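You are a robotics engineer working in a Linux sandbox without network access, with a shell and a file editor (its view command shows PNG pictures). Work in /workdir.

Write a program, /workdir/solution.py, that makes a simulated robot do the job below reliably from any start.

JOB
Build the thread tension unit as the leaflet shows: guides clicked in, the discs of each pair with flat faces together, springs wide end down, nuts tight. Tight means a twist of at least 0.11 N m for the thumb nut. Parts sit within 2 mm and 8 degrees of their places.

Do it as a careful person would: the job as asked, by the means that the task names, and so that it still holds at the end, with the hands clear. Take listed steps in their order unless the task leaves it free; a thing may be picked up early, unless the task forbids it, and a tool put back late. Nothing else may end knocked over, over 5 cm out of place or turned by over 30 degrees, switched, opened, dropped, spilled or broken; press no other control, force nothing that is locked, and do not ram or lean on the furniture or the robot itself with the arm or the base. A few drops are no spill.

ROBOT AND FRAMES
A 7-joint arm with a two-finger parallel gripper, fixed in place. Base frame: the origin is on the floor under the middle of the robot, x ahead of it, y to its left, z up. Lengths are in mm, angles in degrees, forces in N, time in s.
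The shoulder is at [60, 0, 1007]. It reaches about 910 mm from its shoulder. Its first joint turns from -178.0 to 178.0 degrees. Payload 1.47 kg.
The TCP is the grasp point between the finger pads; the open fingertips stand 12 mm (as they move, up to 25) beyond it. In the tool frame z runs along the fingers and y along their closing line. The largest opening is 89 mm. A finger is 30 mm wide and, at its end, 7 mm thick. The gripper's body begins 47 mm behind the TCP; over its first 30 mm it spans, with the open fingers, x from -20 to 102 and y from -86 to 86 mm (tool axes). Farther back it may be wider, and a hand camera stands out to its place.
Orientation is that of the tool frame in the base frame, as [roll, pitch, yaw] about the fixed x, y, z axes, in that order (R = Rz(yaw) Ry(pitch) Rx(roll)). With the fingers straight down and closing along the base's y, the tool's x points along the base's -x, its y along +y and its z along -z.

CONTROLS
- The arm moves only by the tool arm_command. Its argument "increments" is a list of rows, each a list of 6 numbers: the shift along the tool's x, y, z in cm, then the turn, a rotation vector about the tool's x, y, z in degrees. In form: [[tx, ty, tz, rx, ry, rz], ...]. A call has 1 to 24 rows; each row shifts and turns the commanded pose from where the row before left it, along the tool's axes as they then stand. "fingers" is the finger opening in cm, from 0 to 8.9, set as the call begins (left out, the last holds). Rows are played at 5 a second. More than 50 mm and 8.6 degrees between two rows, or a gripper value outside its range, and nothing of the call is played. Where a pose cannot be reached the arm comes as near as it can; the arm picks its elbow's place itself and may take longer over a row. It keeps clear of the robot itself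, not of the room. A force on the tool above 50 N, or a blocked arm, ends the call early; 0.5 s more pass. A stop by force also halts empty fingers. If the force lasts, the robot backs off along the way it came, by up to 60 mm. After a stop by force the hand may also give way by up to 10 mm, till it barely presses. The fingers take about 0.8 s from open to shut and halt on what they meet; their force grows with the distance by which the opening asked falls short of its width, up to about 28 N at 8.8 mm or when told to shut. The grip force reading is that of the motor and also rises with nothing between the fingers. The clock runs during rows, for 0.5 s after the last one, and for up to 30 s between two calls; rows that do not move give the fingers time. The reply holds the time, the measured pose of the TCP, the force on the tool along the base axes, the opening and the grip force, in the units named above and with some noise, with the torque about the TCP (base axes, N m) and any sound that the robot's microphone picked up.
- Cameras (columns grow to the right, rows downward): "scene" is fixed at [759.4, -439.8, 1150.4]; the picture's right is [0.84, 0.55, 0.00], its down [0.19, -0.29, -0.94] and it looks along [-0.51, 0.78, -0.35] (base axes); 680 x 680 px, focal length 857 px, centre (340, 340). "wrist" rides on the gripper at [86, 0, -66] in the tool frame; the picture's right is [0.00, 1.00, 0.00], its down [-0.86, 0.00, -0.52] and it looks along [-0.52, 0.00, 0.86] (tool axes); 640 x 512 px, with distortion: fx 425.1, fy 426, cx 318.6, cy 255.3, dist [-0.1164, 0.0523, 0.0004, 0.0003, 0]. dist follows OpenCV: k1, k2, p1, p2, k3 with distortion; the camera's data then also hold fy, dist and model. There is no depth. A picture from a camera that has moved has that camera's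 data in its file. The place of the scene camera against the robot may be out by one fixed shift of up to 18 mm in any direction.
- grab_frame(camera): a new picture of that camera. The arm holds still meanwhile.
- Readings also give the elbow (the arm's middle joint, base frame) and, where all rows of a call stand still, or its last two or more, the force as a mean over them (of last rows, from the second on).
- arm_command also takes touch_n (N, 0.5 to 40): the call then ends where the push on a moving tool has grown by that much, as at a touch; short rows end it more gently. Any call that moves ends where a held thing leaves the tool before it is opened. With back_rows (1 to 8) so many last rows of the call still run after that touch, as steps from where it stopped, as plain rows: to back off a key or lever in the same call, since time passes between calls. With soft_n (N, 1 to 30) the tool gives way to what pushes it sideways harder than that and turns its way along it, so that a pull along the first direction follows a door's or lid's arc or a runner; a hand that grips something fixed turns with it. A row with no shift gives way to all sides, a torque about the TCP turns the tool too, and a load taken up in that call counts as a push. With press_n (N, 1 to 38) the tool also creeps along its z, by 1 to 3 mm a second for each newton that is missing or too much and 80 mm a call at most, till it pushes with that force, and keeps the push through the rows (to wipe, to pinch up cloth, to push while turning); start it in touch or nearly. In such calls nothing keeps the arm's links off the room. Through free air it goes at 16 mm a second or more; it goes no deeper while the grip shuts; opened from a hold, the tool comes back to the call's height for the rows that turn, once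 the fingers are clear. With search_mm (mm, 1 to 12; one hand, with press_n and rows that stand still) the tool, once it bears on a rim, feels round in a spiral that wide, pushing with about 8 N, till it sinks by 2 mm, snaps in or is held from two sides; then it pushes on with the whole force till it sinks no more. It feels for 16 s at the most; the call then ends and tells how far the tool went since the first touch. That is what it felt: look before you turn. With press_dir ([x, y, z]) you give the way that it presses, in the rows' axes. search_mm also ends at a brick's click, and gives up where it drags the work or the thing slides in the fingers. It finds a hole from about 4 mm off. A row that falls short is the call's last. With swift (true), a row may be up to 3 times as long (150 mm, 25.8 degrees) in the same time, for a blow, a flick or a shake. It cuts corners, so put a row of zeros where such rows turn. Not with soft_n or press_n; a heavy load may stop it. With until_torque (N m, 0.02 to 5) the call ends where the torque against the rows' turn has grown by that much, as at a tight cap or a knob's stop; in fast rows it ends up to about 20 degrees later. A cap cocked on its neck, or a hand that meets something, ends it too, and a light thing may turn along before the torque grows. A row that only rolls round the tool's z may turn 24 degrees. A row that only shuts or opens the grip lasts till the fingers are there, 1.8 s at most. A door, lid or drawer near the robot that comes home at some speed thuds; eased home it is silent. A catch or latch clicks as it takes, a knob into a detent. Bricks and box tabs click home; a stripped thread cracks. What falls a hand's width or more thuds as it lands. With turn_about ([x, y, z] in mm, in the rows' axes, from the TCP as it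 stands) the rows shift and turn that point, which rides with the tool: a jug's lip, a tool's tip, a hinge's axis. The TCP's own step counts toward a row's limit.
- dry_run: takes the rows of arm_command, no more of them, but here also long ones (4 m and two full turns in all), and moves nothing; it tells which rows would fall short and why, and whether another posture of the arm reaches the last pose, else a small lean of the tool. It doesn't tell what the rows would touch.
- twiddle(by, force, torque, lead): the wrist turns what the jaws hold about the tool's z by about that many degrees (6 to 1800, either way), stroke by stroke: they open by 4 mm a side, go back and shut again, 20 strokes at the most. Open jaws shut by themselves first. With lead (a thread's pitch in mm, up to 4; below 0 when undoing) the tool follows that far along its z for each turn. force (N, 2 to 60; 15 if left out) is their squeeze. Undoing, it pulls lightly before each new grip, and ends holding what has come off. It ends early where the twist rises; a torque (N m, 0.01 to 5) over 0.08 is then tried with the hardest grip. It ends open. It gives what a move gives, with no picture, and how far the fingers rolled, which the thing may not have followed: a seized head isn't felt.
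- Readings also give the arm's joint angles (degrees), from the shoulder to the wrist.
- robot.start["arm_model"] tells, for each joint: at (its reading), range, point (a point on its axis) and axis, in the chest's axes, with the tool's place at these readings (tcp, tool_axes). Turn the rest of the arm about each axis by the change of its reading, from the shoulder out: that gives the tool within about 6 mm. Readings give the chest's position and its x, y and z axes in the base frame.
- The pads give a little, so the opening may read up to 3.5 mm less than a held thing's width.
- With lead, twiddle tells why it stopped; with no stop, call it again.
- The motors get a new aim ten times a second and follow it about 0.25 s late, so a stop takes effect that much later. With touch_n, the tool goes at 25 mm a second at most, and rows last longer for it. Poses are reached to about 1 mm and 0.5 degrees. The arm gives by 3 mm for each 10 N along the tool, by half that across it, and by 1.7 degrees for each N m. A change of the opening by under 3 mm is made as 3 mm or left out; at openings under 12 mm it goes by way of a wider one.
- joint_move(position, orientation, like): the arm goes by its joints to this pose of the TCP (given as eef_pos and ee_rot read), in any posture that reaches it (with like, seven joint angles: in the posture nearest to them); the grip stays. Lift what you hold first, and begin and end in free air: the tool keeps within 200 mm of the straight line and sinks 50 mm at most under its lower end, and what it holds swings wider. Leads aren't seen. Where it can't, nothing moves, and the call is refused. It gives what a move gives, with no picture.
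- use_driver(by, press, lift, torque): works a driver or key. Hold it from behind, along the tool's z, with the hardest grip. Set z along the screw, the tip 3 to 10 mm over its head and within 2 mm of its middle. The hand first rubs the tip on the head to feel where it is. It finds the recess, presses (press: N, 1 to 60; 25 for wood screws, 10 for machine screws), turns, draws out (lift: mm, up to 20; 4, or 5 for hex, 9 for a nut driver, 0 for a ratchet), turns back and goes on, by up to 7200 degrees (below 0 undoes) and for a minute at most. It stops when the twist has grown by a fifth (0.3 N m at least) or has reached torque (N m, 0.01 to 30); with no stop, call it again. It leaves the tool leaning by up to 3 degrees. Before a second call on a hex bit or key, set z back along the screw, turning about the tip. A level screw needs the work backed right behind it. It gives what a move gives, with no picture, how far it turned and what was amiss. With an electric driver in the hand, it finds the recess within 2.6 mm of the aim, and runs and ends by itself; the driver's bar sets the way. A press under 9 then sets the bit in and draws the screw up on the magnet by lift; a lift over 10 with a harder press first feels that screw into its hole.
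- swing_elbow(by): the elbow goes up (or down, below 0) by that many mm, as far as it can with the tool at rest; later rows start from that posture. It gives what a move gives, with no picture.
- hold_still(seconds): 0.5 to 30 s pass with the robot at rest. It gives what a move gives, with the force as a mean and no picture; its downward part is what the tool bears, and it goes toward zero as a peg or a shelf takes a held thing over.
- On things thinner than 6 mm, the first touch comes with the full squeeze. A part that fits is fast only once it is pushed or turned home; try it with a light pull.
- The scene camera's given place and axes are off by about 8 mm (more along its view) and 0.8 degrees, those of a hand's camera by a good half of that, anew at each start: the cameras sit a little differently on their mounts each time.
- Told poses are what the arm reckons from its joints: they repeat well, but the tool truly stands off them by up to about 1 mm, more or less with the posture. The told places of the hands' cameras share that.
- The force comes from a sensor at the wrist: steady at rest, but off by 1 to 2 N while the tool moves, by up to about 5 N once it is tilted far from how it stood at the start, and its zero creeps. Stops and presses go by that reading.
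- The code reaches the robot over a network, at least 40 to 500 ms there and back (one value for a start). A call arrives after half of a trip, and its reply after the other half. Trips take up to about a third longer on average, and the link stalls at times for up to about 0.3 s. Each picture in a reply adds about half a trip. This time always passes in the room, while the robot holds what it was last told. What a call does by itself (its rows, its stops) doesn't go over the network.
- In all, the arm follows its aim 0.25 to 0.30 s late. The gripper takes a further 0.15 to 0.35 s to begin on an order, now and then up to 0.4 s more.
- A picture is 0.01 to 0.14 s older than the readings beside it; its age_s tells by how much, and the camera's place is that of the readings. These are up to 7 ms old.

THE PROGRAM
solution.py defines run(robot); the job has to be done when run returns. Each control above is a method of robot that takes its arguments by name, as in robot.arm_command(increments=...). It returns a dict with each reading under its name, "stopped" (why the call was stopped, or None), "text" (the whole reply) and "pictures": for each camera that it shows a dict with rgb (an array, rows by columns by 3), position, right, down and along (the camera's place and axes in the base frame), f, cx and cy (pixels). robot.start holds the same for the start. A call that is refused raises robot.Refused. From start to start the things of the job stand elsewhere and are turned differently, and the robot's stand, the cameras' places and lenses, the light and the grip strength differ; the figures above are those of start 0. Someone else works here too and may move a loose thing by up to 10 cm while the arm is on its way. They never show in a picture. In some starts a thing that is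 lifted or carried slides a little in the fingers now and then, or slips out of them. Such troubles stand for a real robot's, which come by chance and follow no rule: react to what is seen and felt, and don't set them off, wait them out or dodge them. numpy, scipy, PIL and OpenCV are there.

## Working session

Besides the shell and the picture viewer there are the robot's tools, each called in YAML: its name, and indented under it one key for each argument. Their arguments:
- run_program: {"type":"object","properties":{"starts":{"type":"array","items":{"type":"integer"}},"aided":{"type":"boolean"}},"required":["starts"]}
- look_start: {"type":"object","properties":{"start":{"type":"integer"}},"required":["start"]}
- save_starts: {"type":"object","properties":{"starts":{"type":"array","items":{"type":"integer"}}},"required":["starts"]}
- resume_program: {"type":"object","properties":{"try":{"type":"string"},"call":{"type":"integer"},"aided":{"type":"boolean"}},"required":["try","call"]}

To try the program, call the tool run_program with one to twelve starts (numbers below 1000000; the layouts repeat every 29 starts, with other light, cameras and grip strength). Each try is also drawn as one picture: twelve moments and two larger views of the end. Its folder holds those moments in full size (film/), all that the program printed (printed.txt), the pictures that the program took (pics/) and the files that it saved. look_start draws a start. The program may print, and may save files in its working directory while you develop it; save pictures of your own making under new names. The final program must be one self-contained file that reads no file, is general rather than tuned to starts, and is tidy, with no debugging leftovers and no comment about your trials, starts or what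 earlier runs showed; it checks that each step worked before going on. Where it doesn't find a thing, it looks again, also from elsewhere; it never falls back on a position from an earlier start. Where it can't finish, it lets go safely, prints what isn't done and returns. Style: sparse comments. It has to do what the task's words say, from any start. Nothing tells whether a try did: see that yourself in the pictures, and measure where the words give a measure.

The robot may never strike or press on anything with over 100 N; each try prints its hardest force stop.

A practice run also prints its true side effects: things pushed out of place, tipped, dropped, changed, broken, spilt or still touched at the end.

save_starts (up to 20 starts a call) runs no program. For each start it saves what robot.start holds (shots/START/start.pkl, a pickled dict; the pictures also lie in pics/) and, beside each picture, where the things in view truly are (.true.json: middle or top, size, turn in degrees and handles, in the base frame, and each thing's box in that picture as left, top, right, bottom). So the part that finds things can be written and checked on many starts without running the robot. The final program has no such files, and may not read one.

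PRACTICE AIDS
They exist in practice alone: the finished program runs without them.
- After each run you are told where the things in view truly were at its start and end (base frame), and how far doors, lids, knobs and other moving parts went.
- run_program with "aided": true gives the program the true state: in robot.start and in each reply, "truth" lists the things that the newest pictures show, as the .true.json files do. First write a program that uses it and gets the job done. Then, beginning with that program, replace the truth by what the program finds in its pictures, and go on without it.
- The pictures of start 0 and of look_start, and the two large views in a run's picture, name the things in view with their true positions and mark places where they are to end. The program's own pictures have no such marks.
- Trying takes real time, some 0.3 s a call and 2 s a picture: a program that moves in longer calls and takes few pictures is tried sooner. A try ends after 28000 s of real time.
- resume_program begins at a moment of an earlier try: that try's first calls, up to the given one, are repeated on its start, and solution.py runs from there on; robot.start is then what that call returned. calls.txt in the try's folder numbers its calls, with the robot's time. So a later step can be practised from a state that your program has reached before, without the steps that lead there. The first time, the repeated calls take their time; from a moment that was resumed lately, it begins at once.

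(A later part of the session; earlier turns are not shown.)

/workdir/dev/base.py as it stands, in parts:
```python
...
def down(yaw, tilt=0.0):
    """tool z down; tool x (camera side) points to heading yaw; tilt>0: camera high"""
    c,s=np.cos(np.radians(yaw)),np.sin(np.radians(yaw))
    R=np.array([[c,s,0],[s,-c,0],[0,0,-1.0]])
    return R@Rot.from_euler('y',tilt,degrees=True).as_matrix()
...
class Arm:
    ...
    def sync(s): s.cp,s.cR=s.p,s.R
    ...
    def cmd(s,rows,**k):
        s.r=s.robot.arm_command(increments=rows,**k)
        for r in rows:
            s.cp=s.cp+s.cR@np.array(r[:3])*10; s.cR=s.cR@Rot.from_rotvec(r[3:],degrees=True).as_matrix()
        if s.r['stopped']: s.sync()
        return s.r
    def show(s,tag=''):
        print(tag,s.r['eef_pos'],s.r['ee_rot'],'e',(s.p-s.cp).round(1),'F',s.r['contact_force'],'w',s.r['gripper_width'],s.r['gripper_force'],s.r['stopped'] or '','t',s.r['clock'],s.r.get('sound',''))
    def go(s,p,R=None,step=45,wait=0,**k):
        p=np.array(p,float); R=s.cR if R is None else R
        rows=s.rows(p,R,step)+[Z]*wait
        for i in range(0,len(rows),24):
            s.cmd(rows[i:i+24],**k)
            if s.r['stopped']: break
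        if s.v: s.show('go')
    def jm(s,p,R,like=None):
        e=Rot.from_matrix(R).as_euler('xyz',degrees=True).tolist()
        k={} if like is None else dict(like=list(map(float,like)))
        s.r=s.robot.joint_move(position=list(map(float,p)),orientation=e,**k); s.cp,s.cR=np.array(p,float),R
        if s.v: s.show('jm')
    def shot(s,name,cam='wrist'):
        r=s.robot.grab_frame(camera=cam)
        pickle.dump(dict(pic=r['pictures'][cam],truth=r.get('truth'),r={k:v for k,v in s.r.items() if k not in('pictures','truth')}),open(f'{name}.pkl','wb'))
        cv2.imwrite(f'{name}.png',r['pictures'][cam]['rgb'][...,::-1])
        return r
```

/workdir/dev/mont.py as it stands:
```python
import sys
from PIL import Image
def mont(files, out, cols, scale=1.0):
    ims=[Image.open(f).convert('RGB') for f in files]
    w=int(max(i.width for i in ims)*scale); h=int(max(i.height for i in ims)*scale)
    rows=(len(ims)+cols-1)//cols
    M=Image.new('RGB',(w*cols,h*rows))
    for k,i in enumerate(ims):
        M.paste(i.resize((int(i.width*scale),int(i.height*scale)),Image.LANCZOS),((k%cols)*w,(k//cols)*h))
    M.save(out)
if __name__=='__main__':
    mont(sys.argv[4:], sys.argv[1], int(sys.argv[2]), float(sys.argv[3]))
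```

View /workdir/dev/m1.png

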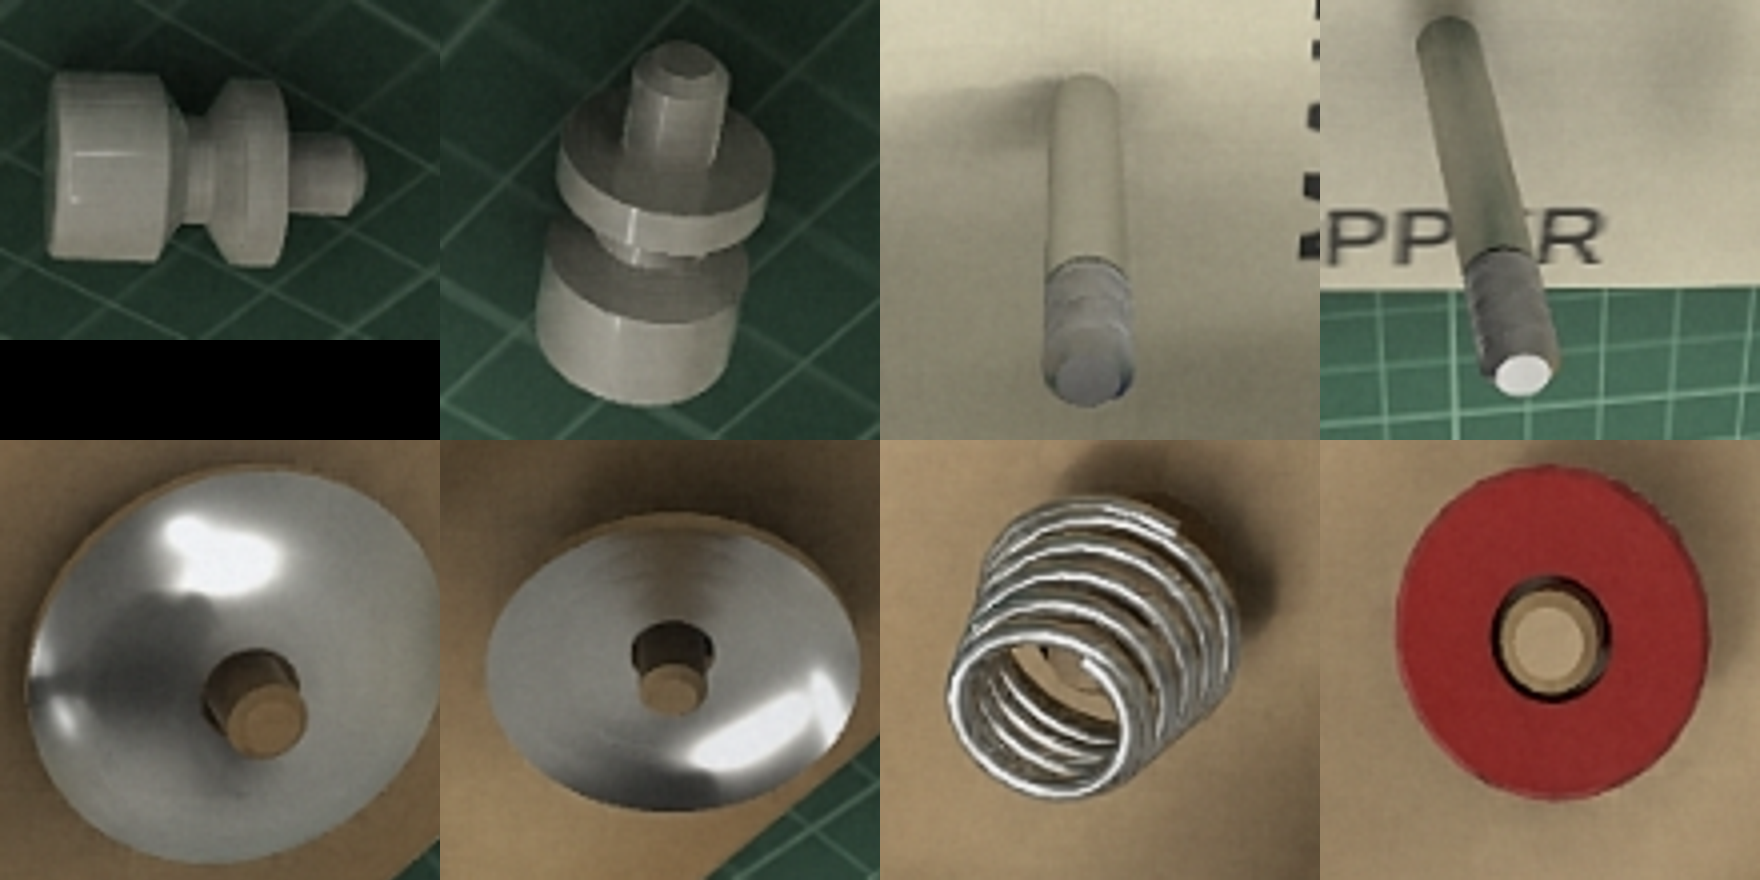

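```bash
cd /workdir; cat > dev/vis.py <<'E'
import numpy as np, cv2, pickle
from scipy.spatial.transform import Rotation as Rot
from scipy.optimize import least_squares
np.set_printoptions(precision=2,suppress=True,linewidth=170)
def rotv(v): return Rot.from_rotvec(v,degrees=True).as_matrix()
def rz(a): return rotv([0,0,a])
class V:
    def __init__(s,f):
        d=pickle.load(open(f,'rb')); p=d['pic'] if 'pic' in d else d['pictures']['wrist']
        s.r=d.get('r'); s.pic=p; s.rgb=p['rgb']; s.im=cv2.GaussianBlur(p['rgb'].astype(np.float32),(0,0),0.6)
        s.R0=np.c_[p['right'],p['down'],p['along']]; s.R0=Rot.from_matrix(s.R0).as_matrix(); s.p0=np.array(p['position'])
        s.k=p.get('dist',np.zeros(5)); s.f=np.array([p['f'],p.get('fy',p['f'])]); s.c=np.array([p['cx'],p['cy']])
    def pose(s,h): return s.R0@rotv(h[3:6]), s.p0+s.R0@h[:3]
    def proj(s,P,h):
        R,p=s.pose(h); q=(P-p)@R; x=q[...,0]/q[...,2]; y=q[...,1]/q[...,2]; r=x*x+y*y; k=s.k
        g=1+k[0]*r+k[1]*r*r
        return np.stack([x*g+2*k[2]*x*y+k[3]*(r+2*x*x),y*g+k[2]*(r+2*y*y)+2*k[3]*x*y],-1)*s.f+s.c
    def ray(s,uv,h):
        K=np.array([[s.f[0],0,s.c[0]],[0,s.f[1],s.c[1]],[0,0,1]])
        q=cv2.undistortPointsIter(np.array(uv,float).reshape(-1,1,2),K,np.array(s.k,float),None,None,(3,30,1e-9)).reshape(-1,2)
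        R,p=s.pose(h); return p,np.c_[q,np.ones(len(q))]@R.T
    def at(s,uv,z,h):
        p,d=s.ray(uv,h); return p+d*((z-p[2])/d[:,2])[:,None]
def edges(v,uv,n,rng,w):
    t=np.arange(-rng-1,rng+1.01,0.5); g=(uv[:,None]+n[:,None]*t[None,:,None]).astype(np.float32)
    pr=cv2.remap(v.im,g[...,0],g[...,1],cv2.INTER_LINEAR,borderValue=(np.nan,)*3)
    d=pr[:,2:]-pr[:,:-2]
    d=np.linalg.norm(d,axis=2) if w is None else d@np.array(w,np.float32)
    ok=np.isfinite(d).all(1); d=np.nan_to_num(d); i=d[:,1:-1].argmax(1)+1; k=np.arange(len(d))
    a,b,c=d[k,i-1],d[k,i],d[k,i+1]; ok&=(b>=a)&(b>=c)&(b>4)
    o=t[1:-1][i]+0.25*(a-c)/np.minimum(a-2*b+c,-1e-6)
    return uv+n*o[:,None],ok
def circle(c,r,n=32,a0=0,a1=360,R=np.eye(3)):
    a=np.radians(np.linspace(a0,a1,n,endpoint=False)); u=np.c_[np.cos(a),np.sin(a),0*a]@R.T
    return np.array(c)+r*u,u
def rect(a,b,z,n=20):
    t=np.linspace(-.9,.9,n); o=np.ones(n)
    P=np.r_[np.c_[a*t,b*o],np.c_[a*t,-b*o],np.c_[a*o,b*t],np.c_[-a*o,b*t]]
    N=np.repeat([[0,1,0],[0,-1,0],[1,0,0],[-1,0,0.]],n,0)
    return np.c_[P,np.full(4*n,z)],N
def fit(views,model,x0,rngs=(12,6,3,2),prior=None,out=None):
    """model(x,view_index)->(h,[(P,outward N,weights)])"""
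    x=np.array(x0,float)
    for rng in rngs:
        obs=[]
        for j,v in enumerate(views):
            h,cs=model(x,j); o=[]
            for P,N,w in cs:
                T=np.cross([0,0,1],N) if N.shape[1]==3 else N[:,3:]
                uv=v.proj(P,h); t=v.proj(P+T*.1,h)-uv; n=np.c_[t[:,1],-t[:,0]]; n/=np.linalg.norm(n,axis=1)[:,None]
                n*=np.sign(((v.proj(P+N[:,:3]*.1,h)-uv)*n).sum(1))[:,None]
                e,ok=edges(v,uv,n,rng,w); o.append((e,n,ok))
            obs.append(o)
        def res(x):
            r=[]
            for j,v in enumerate(views):
                h,cs=model(x,j)
                for (P,N,w),(e,n,ok) in zip(cs,obs[j]): r.append(((v.proj(P,h)-e)*n).sum(1)[ok])
            if prior: r.append(prior(x))
            return np.concatenate(r)
        s=least_squares(res,x,loss='cauchy',f_scale=max(.3,rng/6)); x=s.x
    if out:
        for j,v in enumerate(views):
            h,cs=model(x,j); im=cv2.resize(v.rgb[...,::-1],None,fx=2,fy=2,interpolation=cv2.INTER_CUBIC)
            for (P,N,w),(e,n,ok) in zip(cs,obs[j]):
                for u in v.proj(P,h): cv2.circle(im,tuple(((u*2+.5)*16).astype(int)),16,(0,0,255),-1,cv2.LINE_AA,4)
            cv2.imwrite(f'{out}{j}.png',im)
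    print('n',len(s.fun),'med',np.median(abs(s.fun)).round(3),'in',(abs(s.fun)<.5).mean().round(2))
    return x
E
cat > dev/t1.py <<'E'
import sys; sys.path.insert(0,'dev')
from vis import *
vs=[V(f'runs/006_start0/blk{i}.pkl') for i in range(9)]
for v in vs[:9:2]:
    R=Rot.from_euler('xyz',v.r['ee_rot'],degrees=True).as_matrix(); print(R.T@(v.p0-v.r['eef_pos']),(R.T@v.R0[:,2]*100))
h0=np.zeros(6)
print(vs[2].at([[239,35],[427,36],[272,412],[385,412],[321,83],[321,195],[321,334]],778,h0))
print(vs[5].at([[284,270],[628,268],[381,270],[541,270]],778,h0))
# triangulate holes
def model(x,j):
    h=x[:6]; R=rz(x[9]); c=x[6:9]; a,b,s,r=x[10:14]
    cs=[]
    for P,N,w in (rect(a,b,0)+((-.5,-.5,-.5),),circle([s,0,0],r)+((.5,.5,.5),),circle([-s,0,0],r)+((.5,.5,.5),)):
        cs.append((P@R.T+c,N@R.T,w))
    return h,cs
x=fit(vs,model,[0,0,0,0,0,0,349,209,778,39,82,28,67,3.4],(16,10,6,3,2),out='dev/o')
print(x)
E
python3 dev/t1.py
```

```text
[ 87.13  -0.61 -65.25] [-51.75  -0.11  85.57]
[ 87.06  -0.34 -65.1 ] [-51.65   0.06  85.63]
[ 86.76   0.84 -65.25] [-51.72   0.08  85.59]
[ 86.91  -0.43 -65.3 ] [-51.66   0.26  85.62]
[ 85.77  -0.33 -65.25] [-51.75   0.14  85.57]
[[396.89 278.09 778.  ]
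 [431.96 234.52 778.  ]
 [267.78 173.01 778.  ]
 [302.84 129.13 778.  ]
 [401.34 250.34 778.  ]
 [372.22 226.65 778.  ]
 [322.78 186.42 778.  ]]
[[300.85 165.74 778.  ]
 [408.64 253.12 778.  ]
 [330.01 189.14 778.  ]
 [380.27 229.27 778.  ]]
n 1028 med 0.222 in 0.78
[ -1.99   7.8  -18.58  -0.09  -0.01  -0.21 349.7  210.75 800.36  39.35  82.18  30.91  68.2    3.38]
```

```bash
cd /workdir; python3 - <<'E'
s=open('dev/base.py').read()
s=s.replace("        if s.r['stopped']: s.sync()\n","        if any(k.startswith('out of reach') for k in s.r): raise RuntimeError(s.r['text'])\n        if s.r['stopped']: s.sync()\n")
open('dev/base.py','w').write(s)
E
cat dev/base.py > solution.py; cat >> solution.py <<'E'

def run(robot):
    a=Arm(robot); a.v=False
    a.jm([349,209,950],down(39),like=[30,0,0,100,0,90,0])
    T=np.array([349,209,850.]); C=[]
    def S(n): a.shot(n); C.append((n,a.cp.copy(),a.cR.copy())); pickle.dump(C,open('C.pkl','wb'))
    a.go(T,wait=3); n=0
    for d in (np.array([1,0,0]),np.array([0,1,0])):
        for k in list(range(0,8))+[6,5,4]:
            a.go(T+d*0.3*k,wait=1); S(f's{n}'); n+=1
    rng=np.random.default_rng(1)
    for i in range(8):
        a.go(T+rng.normal(0,10,3)*[1,1,0]+[0,0,10]); a.go(T+rng.normal(0,1,3),wait=(i%2)*4); S(f's{n}'); n+=1
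    n=0
    for y,t,dz in ((39,20,10),(39,-20,20),(100,-20,20),(100,20,10),(39,0,80),(-30,20,10),(-30,-20,20)):
        a.go(T+[0,0,dz],down(y,t),wait=3); S(f'c{n}'); n+=1
    a.go([420,200,900],down(20))
    for k,(p,y) in enumerate((((521,208),20),((521,208),100),((564,173),51),((606,138),100),((568,92),20),((650,103),51),((526,127),-39),((526,127),-80))):
        a.go([*p,830],down(y)); a.go([*p,800],down(y),wait=2); S(f't{k}'); a.go([*p,830],down(y))
    a.go([566,132,900],down(51),wait=2); S('t8')
    a.go([566,132,900],down(-39),wait=2); S('t9')
    a.go([566,132,900],down(50))
    a.go([400,300,920],down(60));a.go([135,420,900],down(51),wait=2); S('u0')
    a.go([135,420,880],down(141),wait=2); S('u1')
    a.go([135,420,840],down(100),wait=2); S('u2')
    a.go([283,350,860],down(60))
    for w in (8.9,6,4,3,2,1.4,0):
        a.cmd([Z]*6,fingers=w); S(f'w{int(w*10)}')
    for i in range(3):
        a.go([283+i*3,350,775]); a.go([283+i*3,350,760],touch_n=3); a.show('touch'); a.cmd([Z]*3); a.show('after')
E
```

```text
(no output)
```

run_program:
  starts: [0]

```text
start 0: the program ran to its end; ended at 202 s after 153 calls; force stops 0; side effects: none; picture: runs/007_start0/film.png
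truly, at the start (base frame, mm): tension block middle [349.0, 209.0, 780.0], turned 39.0 degrees; felt washer middle [153.0, 460.0, 763.0], turned 141.0 degrees; tension disc middle [158.0, 379.0, 760.0], turned 141.0 degrees; tension disc middle [73.0, 449.0, 763.0], turned 141.0 degrees; brass collar middle [196.0, 426.0, 763.0], turned 141.0 degrees; cone spring middle [201.0, 344.0, 768.0], turned 141.0 degrees; stop washer middle [111.0, 495.0, 763.0], turned 141.0 degrees; felt washer middle [526.0, 127.0, 763.0], turned 141.0 degrees; tension disc middle [521.0, 208.0, 760.0], turned 141.0 degrees; tension disc middle [606.0, 138.0, 763.0], turned 141.0 degrees; brass collar middle [483.0, 161.0, 763.0], turned 141.0 degrees; cone spring middle [568.0, 92.0, 768.0], turned 141.0 degrees; stop washer middle [611.0, 57.0, 763.0], turned 141.0 degrees; thumb nut middle [116.0, 414.0, 768.0], turned 141.0 degrees; thread guide middle [283.0, 307.0, 747.0], turned -69.0 degrees; thumb nut middle [564.0, 173.0, 768.0], turned 141.0 degrees
truly, at the end (base frame, mm): tension block middle [349.0, 209.0, 780.0], turned 39.0 degrees; felt washer middle [153.0, 460.0, 763.0], turned 141.0 degrees; tension disc middle [158.0, 379.0, 760.0], turned 141.0 degrees; tension disc middle [73.0, 449.0, 763.0], turned 141.0 degrees; brass collar middle [196.0, 426.0, 763.0], turned 141.0 degrees; cone spring middle [201.0, 344.0, 768.0], turned 141.0 degrees; stop washer middle [111.0, 495.0, 763.0], turned 141.0 degrees; felt washer middle [526.0, 127.0, 763.0], turned 141.0 degrees; tension disc middle [521.0, 208.0, 760.0], turned 141.0 degrees; tension disc middle [606.0, 138.0, 763.0], turned 141.0 degrees; brass collar middle [483.0, 161.0, 763.0], turned 141.0 degrees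; cone spring middle [568.0, 92.0, 768.0], turned 141.0 degrees; stop washer middle [611.0, 57.0, 763.0], turned 141.0 degrees; thumb nut middle [116.0, 414.0, 768.0], turned 141.0 degrees; thread guide middle [369.0, 368.0, 747.0], turned 50.0 degrees; thumb nut middle [564.0, 173.0, 768.0], turned 141.0 degrees
touch [282.1, 349.8, 764.6] [180.0, -0.1, 60.4] e [0. 0. 0.] F [-0.7, -0.1, 1.1] w 0.0 22.3 stopped in row 1: the force on the tool changed by as much as was asked; the commanded pose now lies on the row's line, as far along as the tool got t 191.9 
after [282.0, 349.7, 764.6] [180.0, -0.1, 60.4] e [-0.1 -0.1  0. ] F [-0.9, -0.1, 0.5] w 0.0 22.1  t 193.4 
touch [286.2, 349.4, 764.4] [180.0, -0.1, 60.4] e [0. 0. 0.] F [-0.7, -0.5, 1.3] w 0.0 22.5 stopped in row 1: the force on the tool changed by as much as was asked; the commanded pose now lies on the row's line, as far along as the tool got t 196.1 
after [286.2, 349.4, 764.4] [180.0, -0.1, 60.4] e [0. 0. 0.] F [-0.9, -0.4, 0.5] w 0.0 22.5  t 197.6 
touch [288.7, 350.2, 764.6] [180.0, -0.1, 60.4] e [0. 0. 0.] F [-0.9, -0.3, 0.6] w 0.0 22.5 stopped in row 1: the force on the tool changed by as much as was asked; the commanded pose now lies on the row's line, as far along as the tool got t 200.4 
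after [288.7, 350.2, 764.6] [180.0, -0.1, 60.4] e [0. 0. 0.] F [-0.7, -0.5, 0.1] w 0.0 22.0  t 201.9
```

```bash
cd /workdir; cat > dev/t2.py <<'E'
import sys; sys.path.insert(0,'dev')
from vis import *
D='runs/007_start0/'
vs=[V(D+f'c{i}.pkl') for i in range(7)]+[V(D+'s0.pkl')]+[V(f'runs/006_start0/blk{i}.pkl') for i in (0,4)]
def blk(c,yaw,g):
    R=rz(yaw); a,b,s,r=g; cs=[]
    for P,N,w in (rect(a,b,0)+((-.5,-.5,-.5),),circle([s,0,0],r)+((.5,.5,.5),),circle([-s,0,0],r)+((.5,.5,.5),)):
        cs.append((P@R.T+c,N@R.T,w))
    return cs
def model(x,j): return x[:6],blk(x[6:9],x[9],x[10:14])
x=fit(vs,model,[0,0,0,0,0,0,349,209,778,39,82,28,66,3.4],(16,10,6,3,2),out='dev/o')
print(x)
C={n:(p,R) for n,p,R in pickle.load(open(D+'C.pkl','rb'))}
ref=None
for i in range(30):
    v=V(D+f's{i}.pkl')
    import io,contextlib
    with contextlib.redirect_stdout(io.StringIO()):
        y=fit([v],lambda y,j:(x[:6],blk(x[6:9]+np.r_[y[:2],y[3]],x[9]+y[2],x[10:14])),[0,0,0,0],(4,2,2))
    p,R=C[f's{i}']; Rt=v.R0@np.array([[0,-.856,-.517],[1,0,0],[0,-.517,.856]]).T
    tcam=v.p0-Rt@np.array([86.3,0,-65.2])
    print(i,'cmd',p-[349,209,850],'eef-cmd',v.r['eef_pos']-p,'camtcp-cmd',tcam-p,'true-cmd',tcam-p-y[[0,1,3]],'blockshift',y)
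E
python3 dev/t2.py; python3 dev/mont.py dev/m1.png 3 0.5 dev/o{0,2,5}.png
```

```text
n 1149 med 0.238 in 0.84
[ -2.69  -5.37   4.16  -0.07   0.21  -0.38 349.8  210.73 774.76  39.56  81.66  30.86  67.79   3.39]
0 cmd [0. 0. 0.] eef-cmd [-0.2  0.5  0.2] camtcp-cmd [0.5  0.88 0.12] true-cmd [0.62 0.93 0.26] blockshift [-0.11 -0.05 -0.03 -0.13]
1 cmd [0.3 0.  0. ] eef-cmd [ 0.3 -0.4  0.3] camtcp-cmd [0.99 0.   0.23] true-cmd [0.87 0.11 0.37] blockshift [ 0.11 -0.11 -0.   -0.15]
2 cmd [0.6 0.  0. ] eef-cmd [ 0.  -0.3  0.3] camtcp-cmd [ 0.69 -0.    0.23] true-cmd [0.59 0.12 0.34] blockshift [ 0.1  -0.12 -0.01 -0.11]
3 cmd [0.9 0.  0. ] eef-cmd [-0.3 -0.3  0.3] camtcp-cmd [ 0.39 -0.    0.23] true-cmd [0.29 0.12 0.35] blockshift [ 0.1  -0.12 -0.01 -0.13]
4 cmd [1.2 0.  0. ] eef-cmd [0.1 0.4 0.4] camtcp-cmd [0.59 0.51 0.02] true-cmd [0.8  0.71 0.38] blockshift [-0.21 -0.2   0.01 -0.37]
5 cmd [1.5 0.  0. ] eef-cmd [-0.3  0.4  0.4] camtcp-cmd [0.29 0.52 0.01] true-cmd [0.5 0.7 0.4] blockshift [-0.21 -0.18  0.01 -0.38]
6 cmd [1.8 0.  0. ] eef-cmd [-0.6  0.4  0.4] camtcp-cmd [-0.01  0.51  0.02] true-cmd [0.19 0.71 0.39] blockshift [-0.2  -0.2   0.02 -0.38]
7 cmd [2.1 0.  0. ] eef-cmd [-0.4 -0.6  0.2] camtcp-cmd [ 0.38 -0.31  0.24] true-cmd [ 0.46 -0.11  0.31] blockshift [-0.08 -0.2   0.03 -0.07]
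8 cmd [1.8 0.  0. ] eef-cmd [-0.1 -0.6  0.2] camtcp-cmd [ 0.69 -0.31  0.24] true-cmd [ 0.75 -0.11  0.3 ] blockshift [-0.06 -0.2   0.03 -0.06]
9 cmd [1.5 0.  0. ] eef-cmd [-0.2  0.2  0.2] camtcp-cmd [0.21 0.69 0.12] true-cmd [0.48 0.78 0.37] blockshift [-0.27 -0.09  0.02 -0.26]
10 cmd [1.2 0.  0. ] eef-cmd [0.1 0.1 0.2] camtcp-cmd [0.5  0.7  0.11] true-cmd [0.78 0.76 0.39] blockshift [-0.27 -0.06  0.03 -0.28]
11 cmd [0. 0. 0.] eef-cmd [ 0.3 -0.3  0.3] camtcp-cmd [0.91 0.1  0.31] true-cmd [1.2  0.15 0.32] blockshift [-0.29 -0.04 -0.01 -0.02]
12 cmd [0.  0.3 0. ] eef-cmd [-0.2  0.1  0.2] camtcp-cmd [0.6  0.8  0.11] true-cmd [0.65 0.68 0.28] blockshift [-0.04  0.12 -0.02 -0.17]
13 cmd [0.  0.6 0. ] eef-cmd [-0.1 -0.2  0.2] camtcp-cmd [0.6  0.5  0.11] true-cmd [0.64 0.37 0.29] blockshift [-0.04  0.13 -0.03 -0.18]
14 cmd [0.  0.9 0. ] eef-cmd [-0.2 -0.5  0.2] camtcp-cmd [0.6  0.21 0.11] true-cmd [0.65 0.07 0.25] blockshift [-0.05  0.14 -0.03 -0.15]
15 cmd [0.  1.2 0. ] eef-cmd [-0.1 -0.8  0.2] camtcp-cmd [ 0.6  -0.1   0.11] true-cmd [ 0.64 -0.22  0.29] blockshift [-0.04  0.13 -0.02 -0.18]
16 cmd [0.  1.5 0. ] eef-cmd [0.1 0.6 0.1] camtcp-cmd [0.78 0.99 0.35] true-cmd [0.95 0.97 0.38] blockshift [-0.18  0.02  0.01 -0.04]
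17 cmd [0.  1.8 0. ] eef-cmd [0.  0.2 0.1] camtcp-cmd [0.77 0.69 0.35] true-cmd [0.94 0.64 0.4 ] blockshift [-0.16  0.06  0.01 -0.05]
18 cmd [0.  2.1 0. ] eef-cmd [ 0.  -0.1  0.1] camtcp-cmd [0.78 0.4  0.34] true-cmd [0.95 0.35 0.39] blockshift [-0.18  0.05  0.   -0.05]
19 cmd [0.  1.8 0. ] eef-cmd [0.  0.2 0.1] camtcp-cmd [0.77 0.69 0.35] true-cmd [0.94 0.65 0.4 ] blockshift [-0.16  0.04  0.01 -0.06]
20 cmd [0.  1.5 0. ] eef-cmd [0.  0.5 0.1] camtcp-cmd [0.78 0.99 0.35] true-cmd [0.95 0.94 0.4 ] blockshift [-0.18  0.05 -0.01 -0.06]
21 cmd [0.  1.2 0. ] eef-cmd [-0.3 -0.7  0.3] camtcp-cmd [ 0.48 -0.29  0.33] true-cmd [ 0.66 -0.2   0.27] blockshift [-0.19 -0.09 -0.05  0.06]
22 cmd [-1.3   0.91  0.45] eef-cmd [-0.2  -0.61 -0.35] camtcp-cmd [ 0.41 -0.51 -0.13] true-cmd [ 0.57 -0.34  0.04] blockshift [-0.16 -0.17 -0.02 -0.17]
23 cmd [0.29 0.03 0.55] eef-cmd [ 0.21  0.07 -0.35] camtcp-cmd [ 0.8   0.4  -0.34] true-cmd [ 0.88  0.49 -0.16] blockshift [-0.08 -0.09 -0.04 -0.18]
24 cmd [ 0.6   0.04 -0.29] eef-cmd [ 0.1  -0.14 -0.21] camtcp-cmd [ 0.37 -0.04  0.13] true-cmd [ 0.52  0.13 -0.08] blockshift [-0.15 -0.16  0.01  0.21]
25 cmd [-0.28  1.29  1.01] eef-cmd [ 0.18 -0.49 -0.51] camtcp-cmd [ 0.65  0.03 -0.39] true-cmd [ 1.02  0.07 -0.3 ] blockshift [-0.37 -0.04 -0.   -0.08]
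26 cmd [-0.42  0.21  0.22] eef-cmd [ 0.22  0.69 -0.72] camtcp-cmd [ 0.89  0.65 -0.34] true-cmd [ 0.91  0.62 -0.23] blockshift [-0.02  0.04 -0.04 -0.12]
27 cmd [2.04 0.65 0.66] eef-cmd [-0.64 -0.25 -0.06] camtcp-cmd [ 0.35 -0.04  0.16] true-cmd [0.37 0.19 0.28] blockshift [-0.02 -0.24  0.02 -0.13]
28 cmd [ 0.11 -1.23 -0.68] eef-cmd [-0.41 -0.07 -0.52] camtcp-cmd [-0.03  0.03 -0.28] true-cmd [ 0.09  0.15 -0.29] blockshift [-0.13 -0.11  0.    0.01]
29 cmd [ 0.1   0.04 -0.51] eef-cmd [-0.1   0.36  0.01] camtcp-cmd [ 0.79  0.78 -0.08] true-cmd [0.83 0.73 0.15] blockshift [-0.04  0.05 -0.04 -0.22]
```

View /workdir/dev/m1.png

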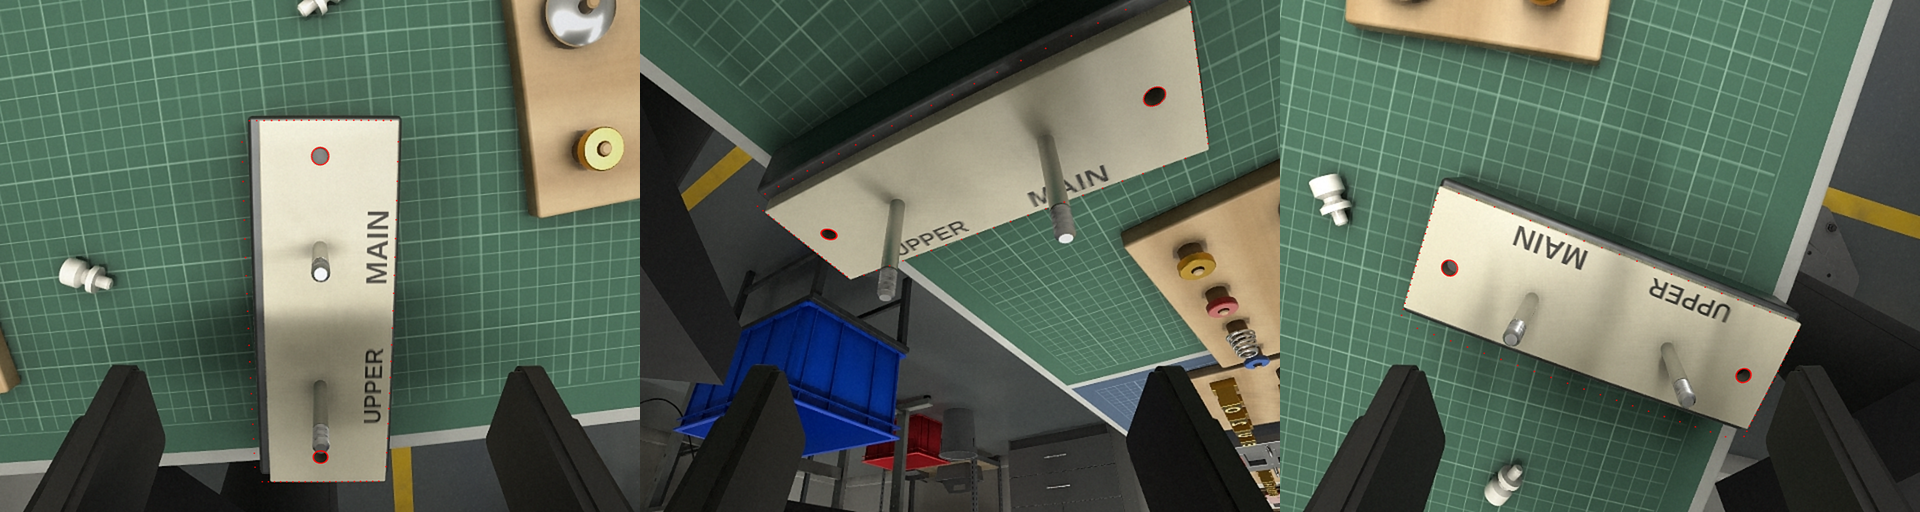

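```bash
cd /workdir
python3 - <<'E'
import json,numpy as np,collections
acc=collections.defaultdict(list)
for s in range(29):
    t=json.load(open(f'/workdir/shots/{s}/pics/000_scene.true.json'))['things']
    nuts=[x for x in t if x['name']=='thumb nut']
    for k,n in enumerate(nuts):
        ds=[x for x in t if x['name']=='tension disc' and np.hypot(*(np.array(x['centre'])-n['centre'])[:2])<60 and x['yaw']==n['yaw']]
        if len(ds)!=2: print('odd',s); continue
        lo=[x for x in ds if x['tilt']==180][0]; up=[x for x in ds if x['tilt']==0][0]
        u=(np.array(lo['centre'])-up['centre'])[:2]; u/=np.linalg.norm(u); v=np.array([-u[1],u[0]])
        for x in t:
            d=(np.array(x['centre'])-n['centre'])[:2]
            if x['yaw']==n['yaw'] and np.hypot(*d)<140 and abs(d@v)<65 and abs(d@u)<115 and x['name'] not in('tension block','thread guide'):
                acc[(k,x['name'],x['tilt'])].append([d@u,d@v,*x['foot_top_z']])
for k in sorted(acc): print(k,np.median(acc[k],0).round(1),np.std(acc[k],0).round(1),len(acc[k]))
E
cat > dev/t3.py <<'E'
import sys; sys.path.insert(0,'dev')
from vis import *
D='runs/007_start0/'
vs=[V(D+f'c{i}.pkl') for i in range(7)]+[V(D+'s0.pkl')]+[V(f'runs/006_start0/blk{i}.pkl') for i in (0,4,5,7)]
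def model(x,j):
    v=vs[j]; v.f=np.array([425.1,426])*(1+x[15]/100); R=rz(x[9]); c=x[6:9]; a,b,s,r,b2=x[10:15]; cs=[]
    P,N=rect(a,(b+b2)/2,0); P=P+[0,(b2-b)/2,0]
    for P,N,w in ((P,N,(-.5,-.5,-.5),),circle([s,0,0],r)+((.5,.5,.5),),circle([-s,0,0],r)+((.5,.5,.5),)):
        cs.append((P@R.T+c,N@R.T,w))
    return x[:6],cs
x=fit(vs,model,[-2.7,-5.4,4.2,0,.2,-.4,349.8,210.7,775,39.5,82,31,68,3.4,25,0],(6,3,2),out='dev/o')
print(x); h=x[:6]; c=x[6:9]; R=rz(x[9])
def tri(obs):
    A=[];b=[]
    for v,uv in obs:
        p,d=v.ray([uv],h); d=d[0]/np.linalg.norm(d[0]); M=np.eye(3)-np.outer(d,d); A.append(M); b.append(M@p)
    return np.linalg.lstsq(np.vstack(A),np.hstack(b),rcond=None)[0]
def m2(y,j):
    return h,[(P@R.T+c,N@R.T,None) for P,N in (circle([y[0],y[1],y[3]],y[4],24),circle([y[2],y[5],y[3]],y[4],24))]
print('posts',fit(vs,m2,[32,0,-32,45,2,0],(2,1.5,1.5),out='dev/p'))
# tray
ts=[V(D+f't{i}.pkl') for i in range(10)]
for v in ts: v.f=vs[0].f
def m3(y,j):
    R=rz(y[3]); P,N=rect(y[4],y[5],0); return h,[(P@R.T+y[:3],N@R.T,(-1,.7,.3))]
y=fit(ts,m3,[566,132,750,-39,110,50],(16,8,4,2),out='dev/q'); print('tray',y)
Rt=rz(y[3])
for name,p,r,w in(('felt',(526,127,766),9,None),('stop',(611,57,765),9,None),('collar',(483,161,766),9.5,None),('nuthole',(564,173,775),3,(.5,.5,.5)),('sock',(649,103,757),3.4,(.5,.5,.5)),('lo',(521,208,759),15,(1,0,-1)),('up',(606,138,766),15,(1,0,-1))):
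    z=fit(ts[:8],lambda z,j:(h,[circle(z[:3],z[3])+(w,)]),[*p,r],(8,4,2,2)); print(name,z,Rt.T@(z[:3]-y[:3]))
E
python3 dev/t3.py; python3 dev/mont.py dev/m1.png 3 0.5 dev/q{1,5,8}.png;  python3 dev/mont.py dev/m2.png 3 1 runs/007_start0/w{89,30,14}.png
```

```text
(0, 'brass collar', 0) [ 54.9  60.1 761.  766. ] [0.5 0.5 0.  0. ] 29
(0, 'cone spring', 0) [110.1   0.  761.  776. ] [0.4 0.5 0.  0. ] 29
(0, 'felt washer', 0) [-1.00e-01  6.01e+01  7.61e+02  7.66e+02] [0.5 0.5 0.  0. ] 29
(0, 'stop washer', 0) [-55.2  60.  761.  765. ] [0.6 0.5 0.  0. ] 28
(0, 'tension disc', 0) [-55.  -0. 761. 766.] [0.4 0.4 0.  0. ] 29
(0, 'tension disc', 180) [ 55.1  -0.  758.  763. ] [0.4 0.4 0.  0. ] 29
(0, 'thumb nut', 0) [  0.   0. 761. 775.] [0. 0. 0. 0.] 29
(1, 'brass collar', 0) [ 54.9  60.1 761.  766. ] [0.5 0.4 0.  0. ] 29
(1, 'cone spring', 0) [-54.9  60.1 761.  776. ] [0.6 0.5 0.  0. ] 29
(1, 'felt washer', 0) [1.00e-01 5.99e+01 7.61e+02 7.66e+02] [0.6 0.4 0.  0. ] 29
(1, 'stop washer', 0) [-110.   60.  761.  765.] [0.5 0.6 0.  0. ] 29
(1, 'tension disc', 0) [-55.1   0.  761.  766. ] [0.4 0.3 0.  0. ] 29
(1, 'tension disc', 180) [ 55.   0. 758. 763.] [0.4 0.3 0.  0. ] 29
(1, 'thumb nut', 0) [  0.   0. 761. 775.] [0. 0. 0. 0.] 29
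n 1590 med 0.225 in 0.79
[ -2.7   -5.83   3.38  -0.16   0.2   -0.29 349.76 210.75 774.35  39.46  81.92  30.95  68.01   3.39  23.89   0.39]
n 535 med 0.344 in 0.67
posts [ 30.9    0.12 -31.18  44.25   2.     0.15]
n 428 med 0.292 in 0.69
tray [567.44 132.1  749.65 -39.17 107.59  57.72]
n 230 med 0.59 in 0.4
felt [527.1  125.9  764.26   8.74] [-27.37 -30.28  14.61]
n 116 med 0.339 in 0.66
stop [612.31  56.97 763.36   8.99] [ 82.24 -29.9   13.71]
n 156 med 0.413 in 0.58
collar [484.44 160.88 764.34   9.07] [-82.53 -30.12  14.69]
n 214 med 0.37 in 0.67
nuthole [564.94 172.67 773.63   3.34] [-27.57  29.87  23.98]
n 96 med 0.172 in 0.99
sock [650.14 103.41 759.98   3.52] [82.23 30.   10.33]
n 152 med 0.366 in 0.64
lo [522.25 207.41 757.94  14.95] [-82.61  29.84   8.29]
n 189 med 0.287 in 0.73
up [607.58 138.   764.45  14.95] [27.39 29.93 14.8 ]
```

View /workdir/dev/m1.png

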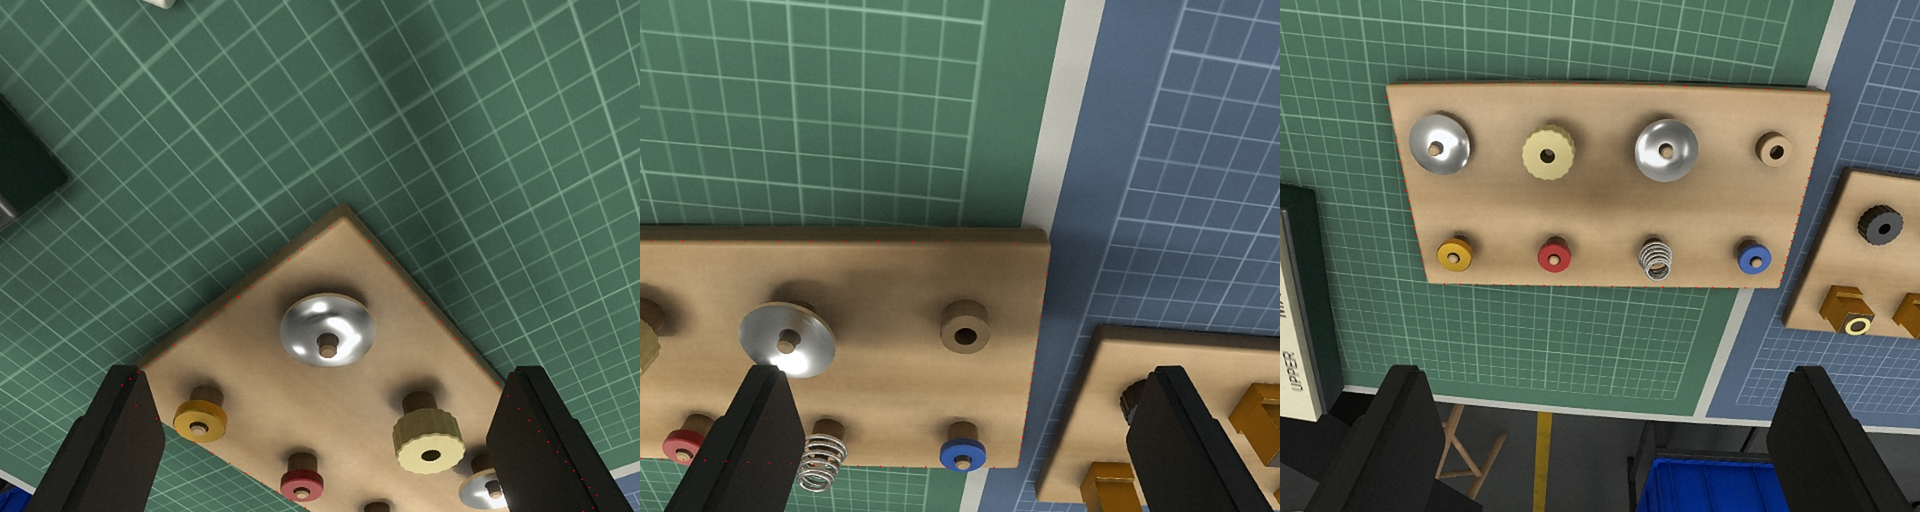

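View /workdir/dev/m2.png

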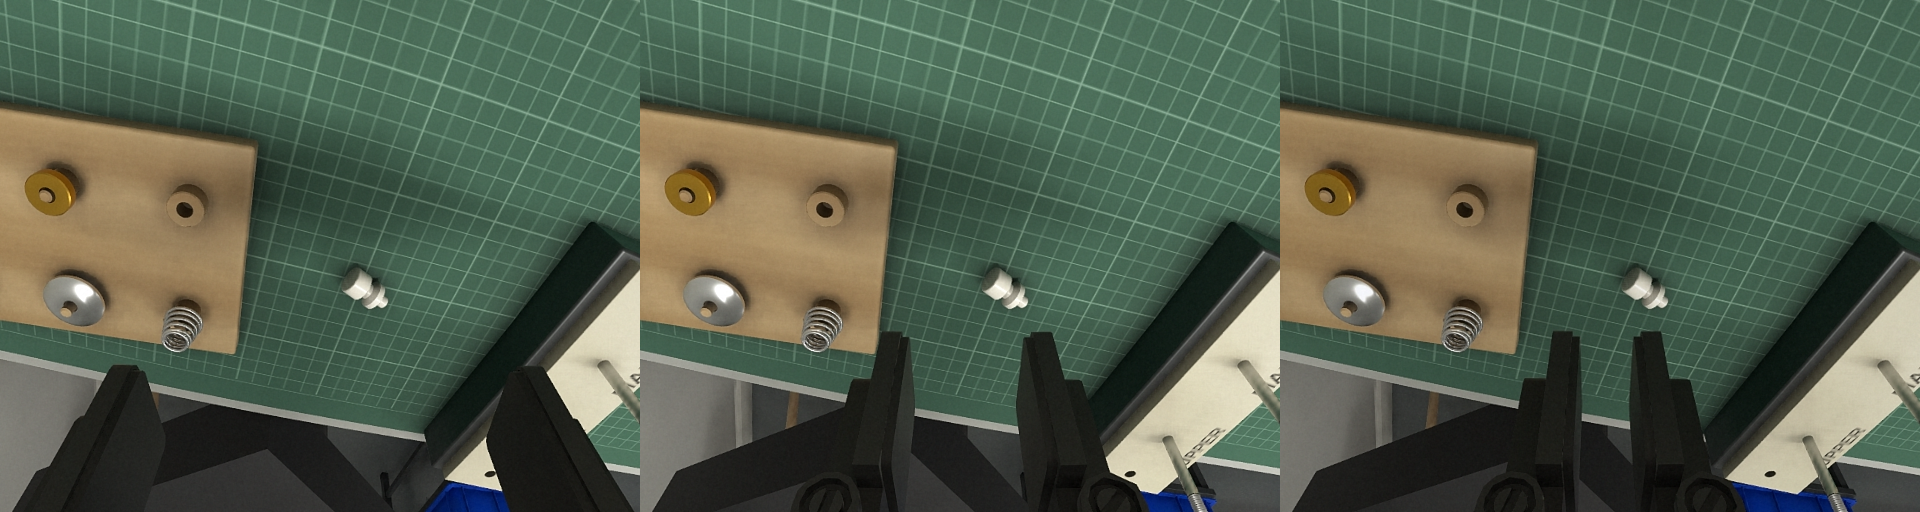

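```bash
cd /workdir
cat dev/base.py > solution.py; cat >> solution.py <<'E'

def rz2(a): a=np.radians(a); return np.array([[np.cos(a),-np.sin(a)],[np.sin(a),np.cos(a)]])
def run(robot):
    a=Arm(robot); a.v=False
    a.jm([450,150,950],down(39),like=[20,0,0,100,0,90,0])
    T=lambda u,v: np.array([567.44,132.1])+rz2(-39.17)@[u,v]
    post=np.array([349.76,210.75])+rz2(39.46)@[31,0]
    seat=775
    for name,xy,d,bot,tip,h in (('felt',T(-27.5,-30),18,761,760,5),('lo',T(-82.5,30),30,758,755.5,3),('up',T(27.5,30),30,761,761,4),('collar',T(-82.5,-30),19,761,760,4),('spring',T(27.5,-30),20,761,759,15),('stop',T(82.5,-30),18,761,759.5,4),('nut',T(-27.5,30),24,761,763,14)):
        R=down(-39.17); z=tip+24.9
        a.go([*xy,860],R,fingers=(d+14)/10); a.go([*xy,z+22],wait=2); a.shot(name+'0')
        a.go([*xy,z],step=8,wait=2); a.shot(name+'1'); a.cmd([Z]*5,fingers=0); a.show(name+' grip')
        a.go([*xy,z+25],step=8,wait=1); a.show('lift'); a.shot(name+'2')
        off=z-bot
        a.go([*xy,860]); a.go([*post,860],down(39.46)); a.go([*post,820+3+off],wait=3); a.shot(name+'3'); a.show('above')
        if name!='nut':
            a.go([*post,seat+off-6],step=3,touch_n=4); a.show('down'); print('  bottom',a.p[2]-off); a.cmd([Z]*2); a.show('rest'); a.shot(name+'4')
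            a.cmd([Z]*4,fingers=(d+8)/10); a.go([*post,860],wait=1); a.shot(name+'5')
            seat+=h
        else:
            a.go([*post,810+off],step=1,touch_n=4); a.show('down'); print('  bottom',a.p[2]-off); a.shot(name+'4')
            for k in range(3):
                a.r=robot.twiddle(by=1440,force=15,torque=0.15,lead=1.0); a.sync(); print(a.r['text']); a.shot(f'nut5{k}')
            a.go([*post,880],wait=1); a.shot('nut6')
E
```

```text
(no output)
```

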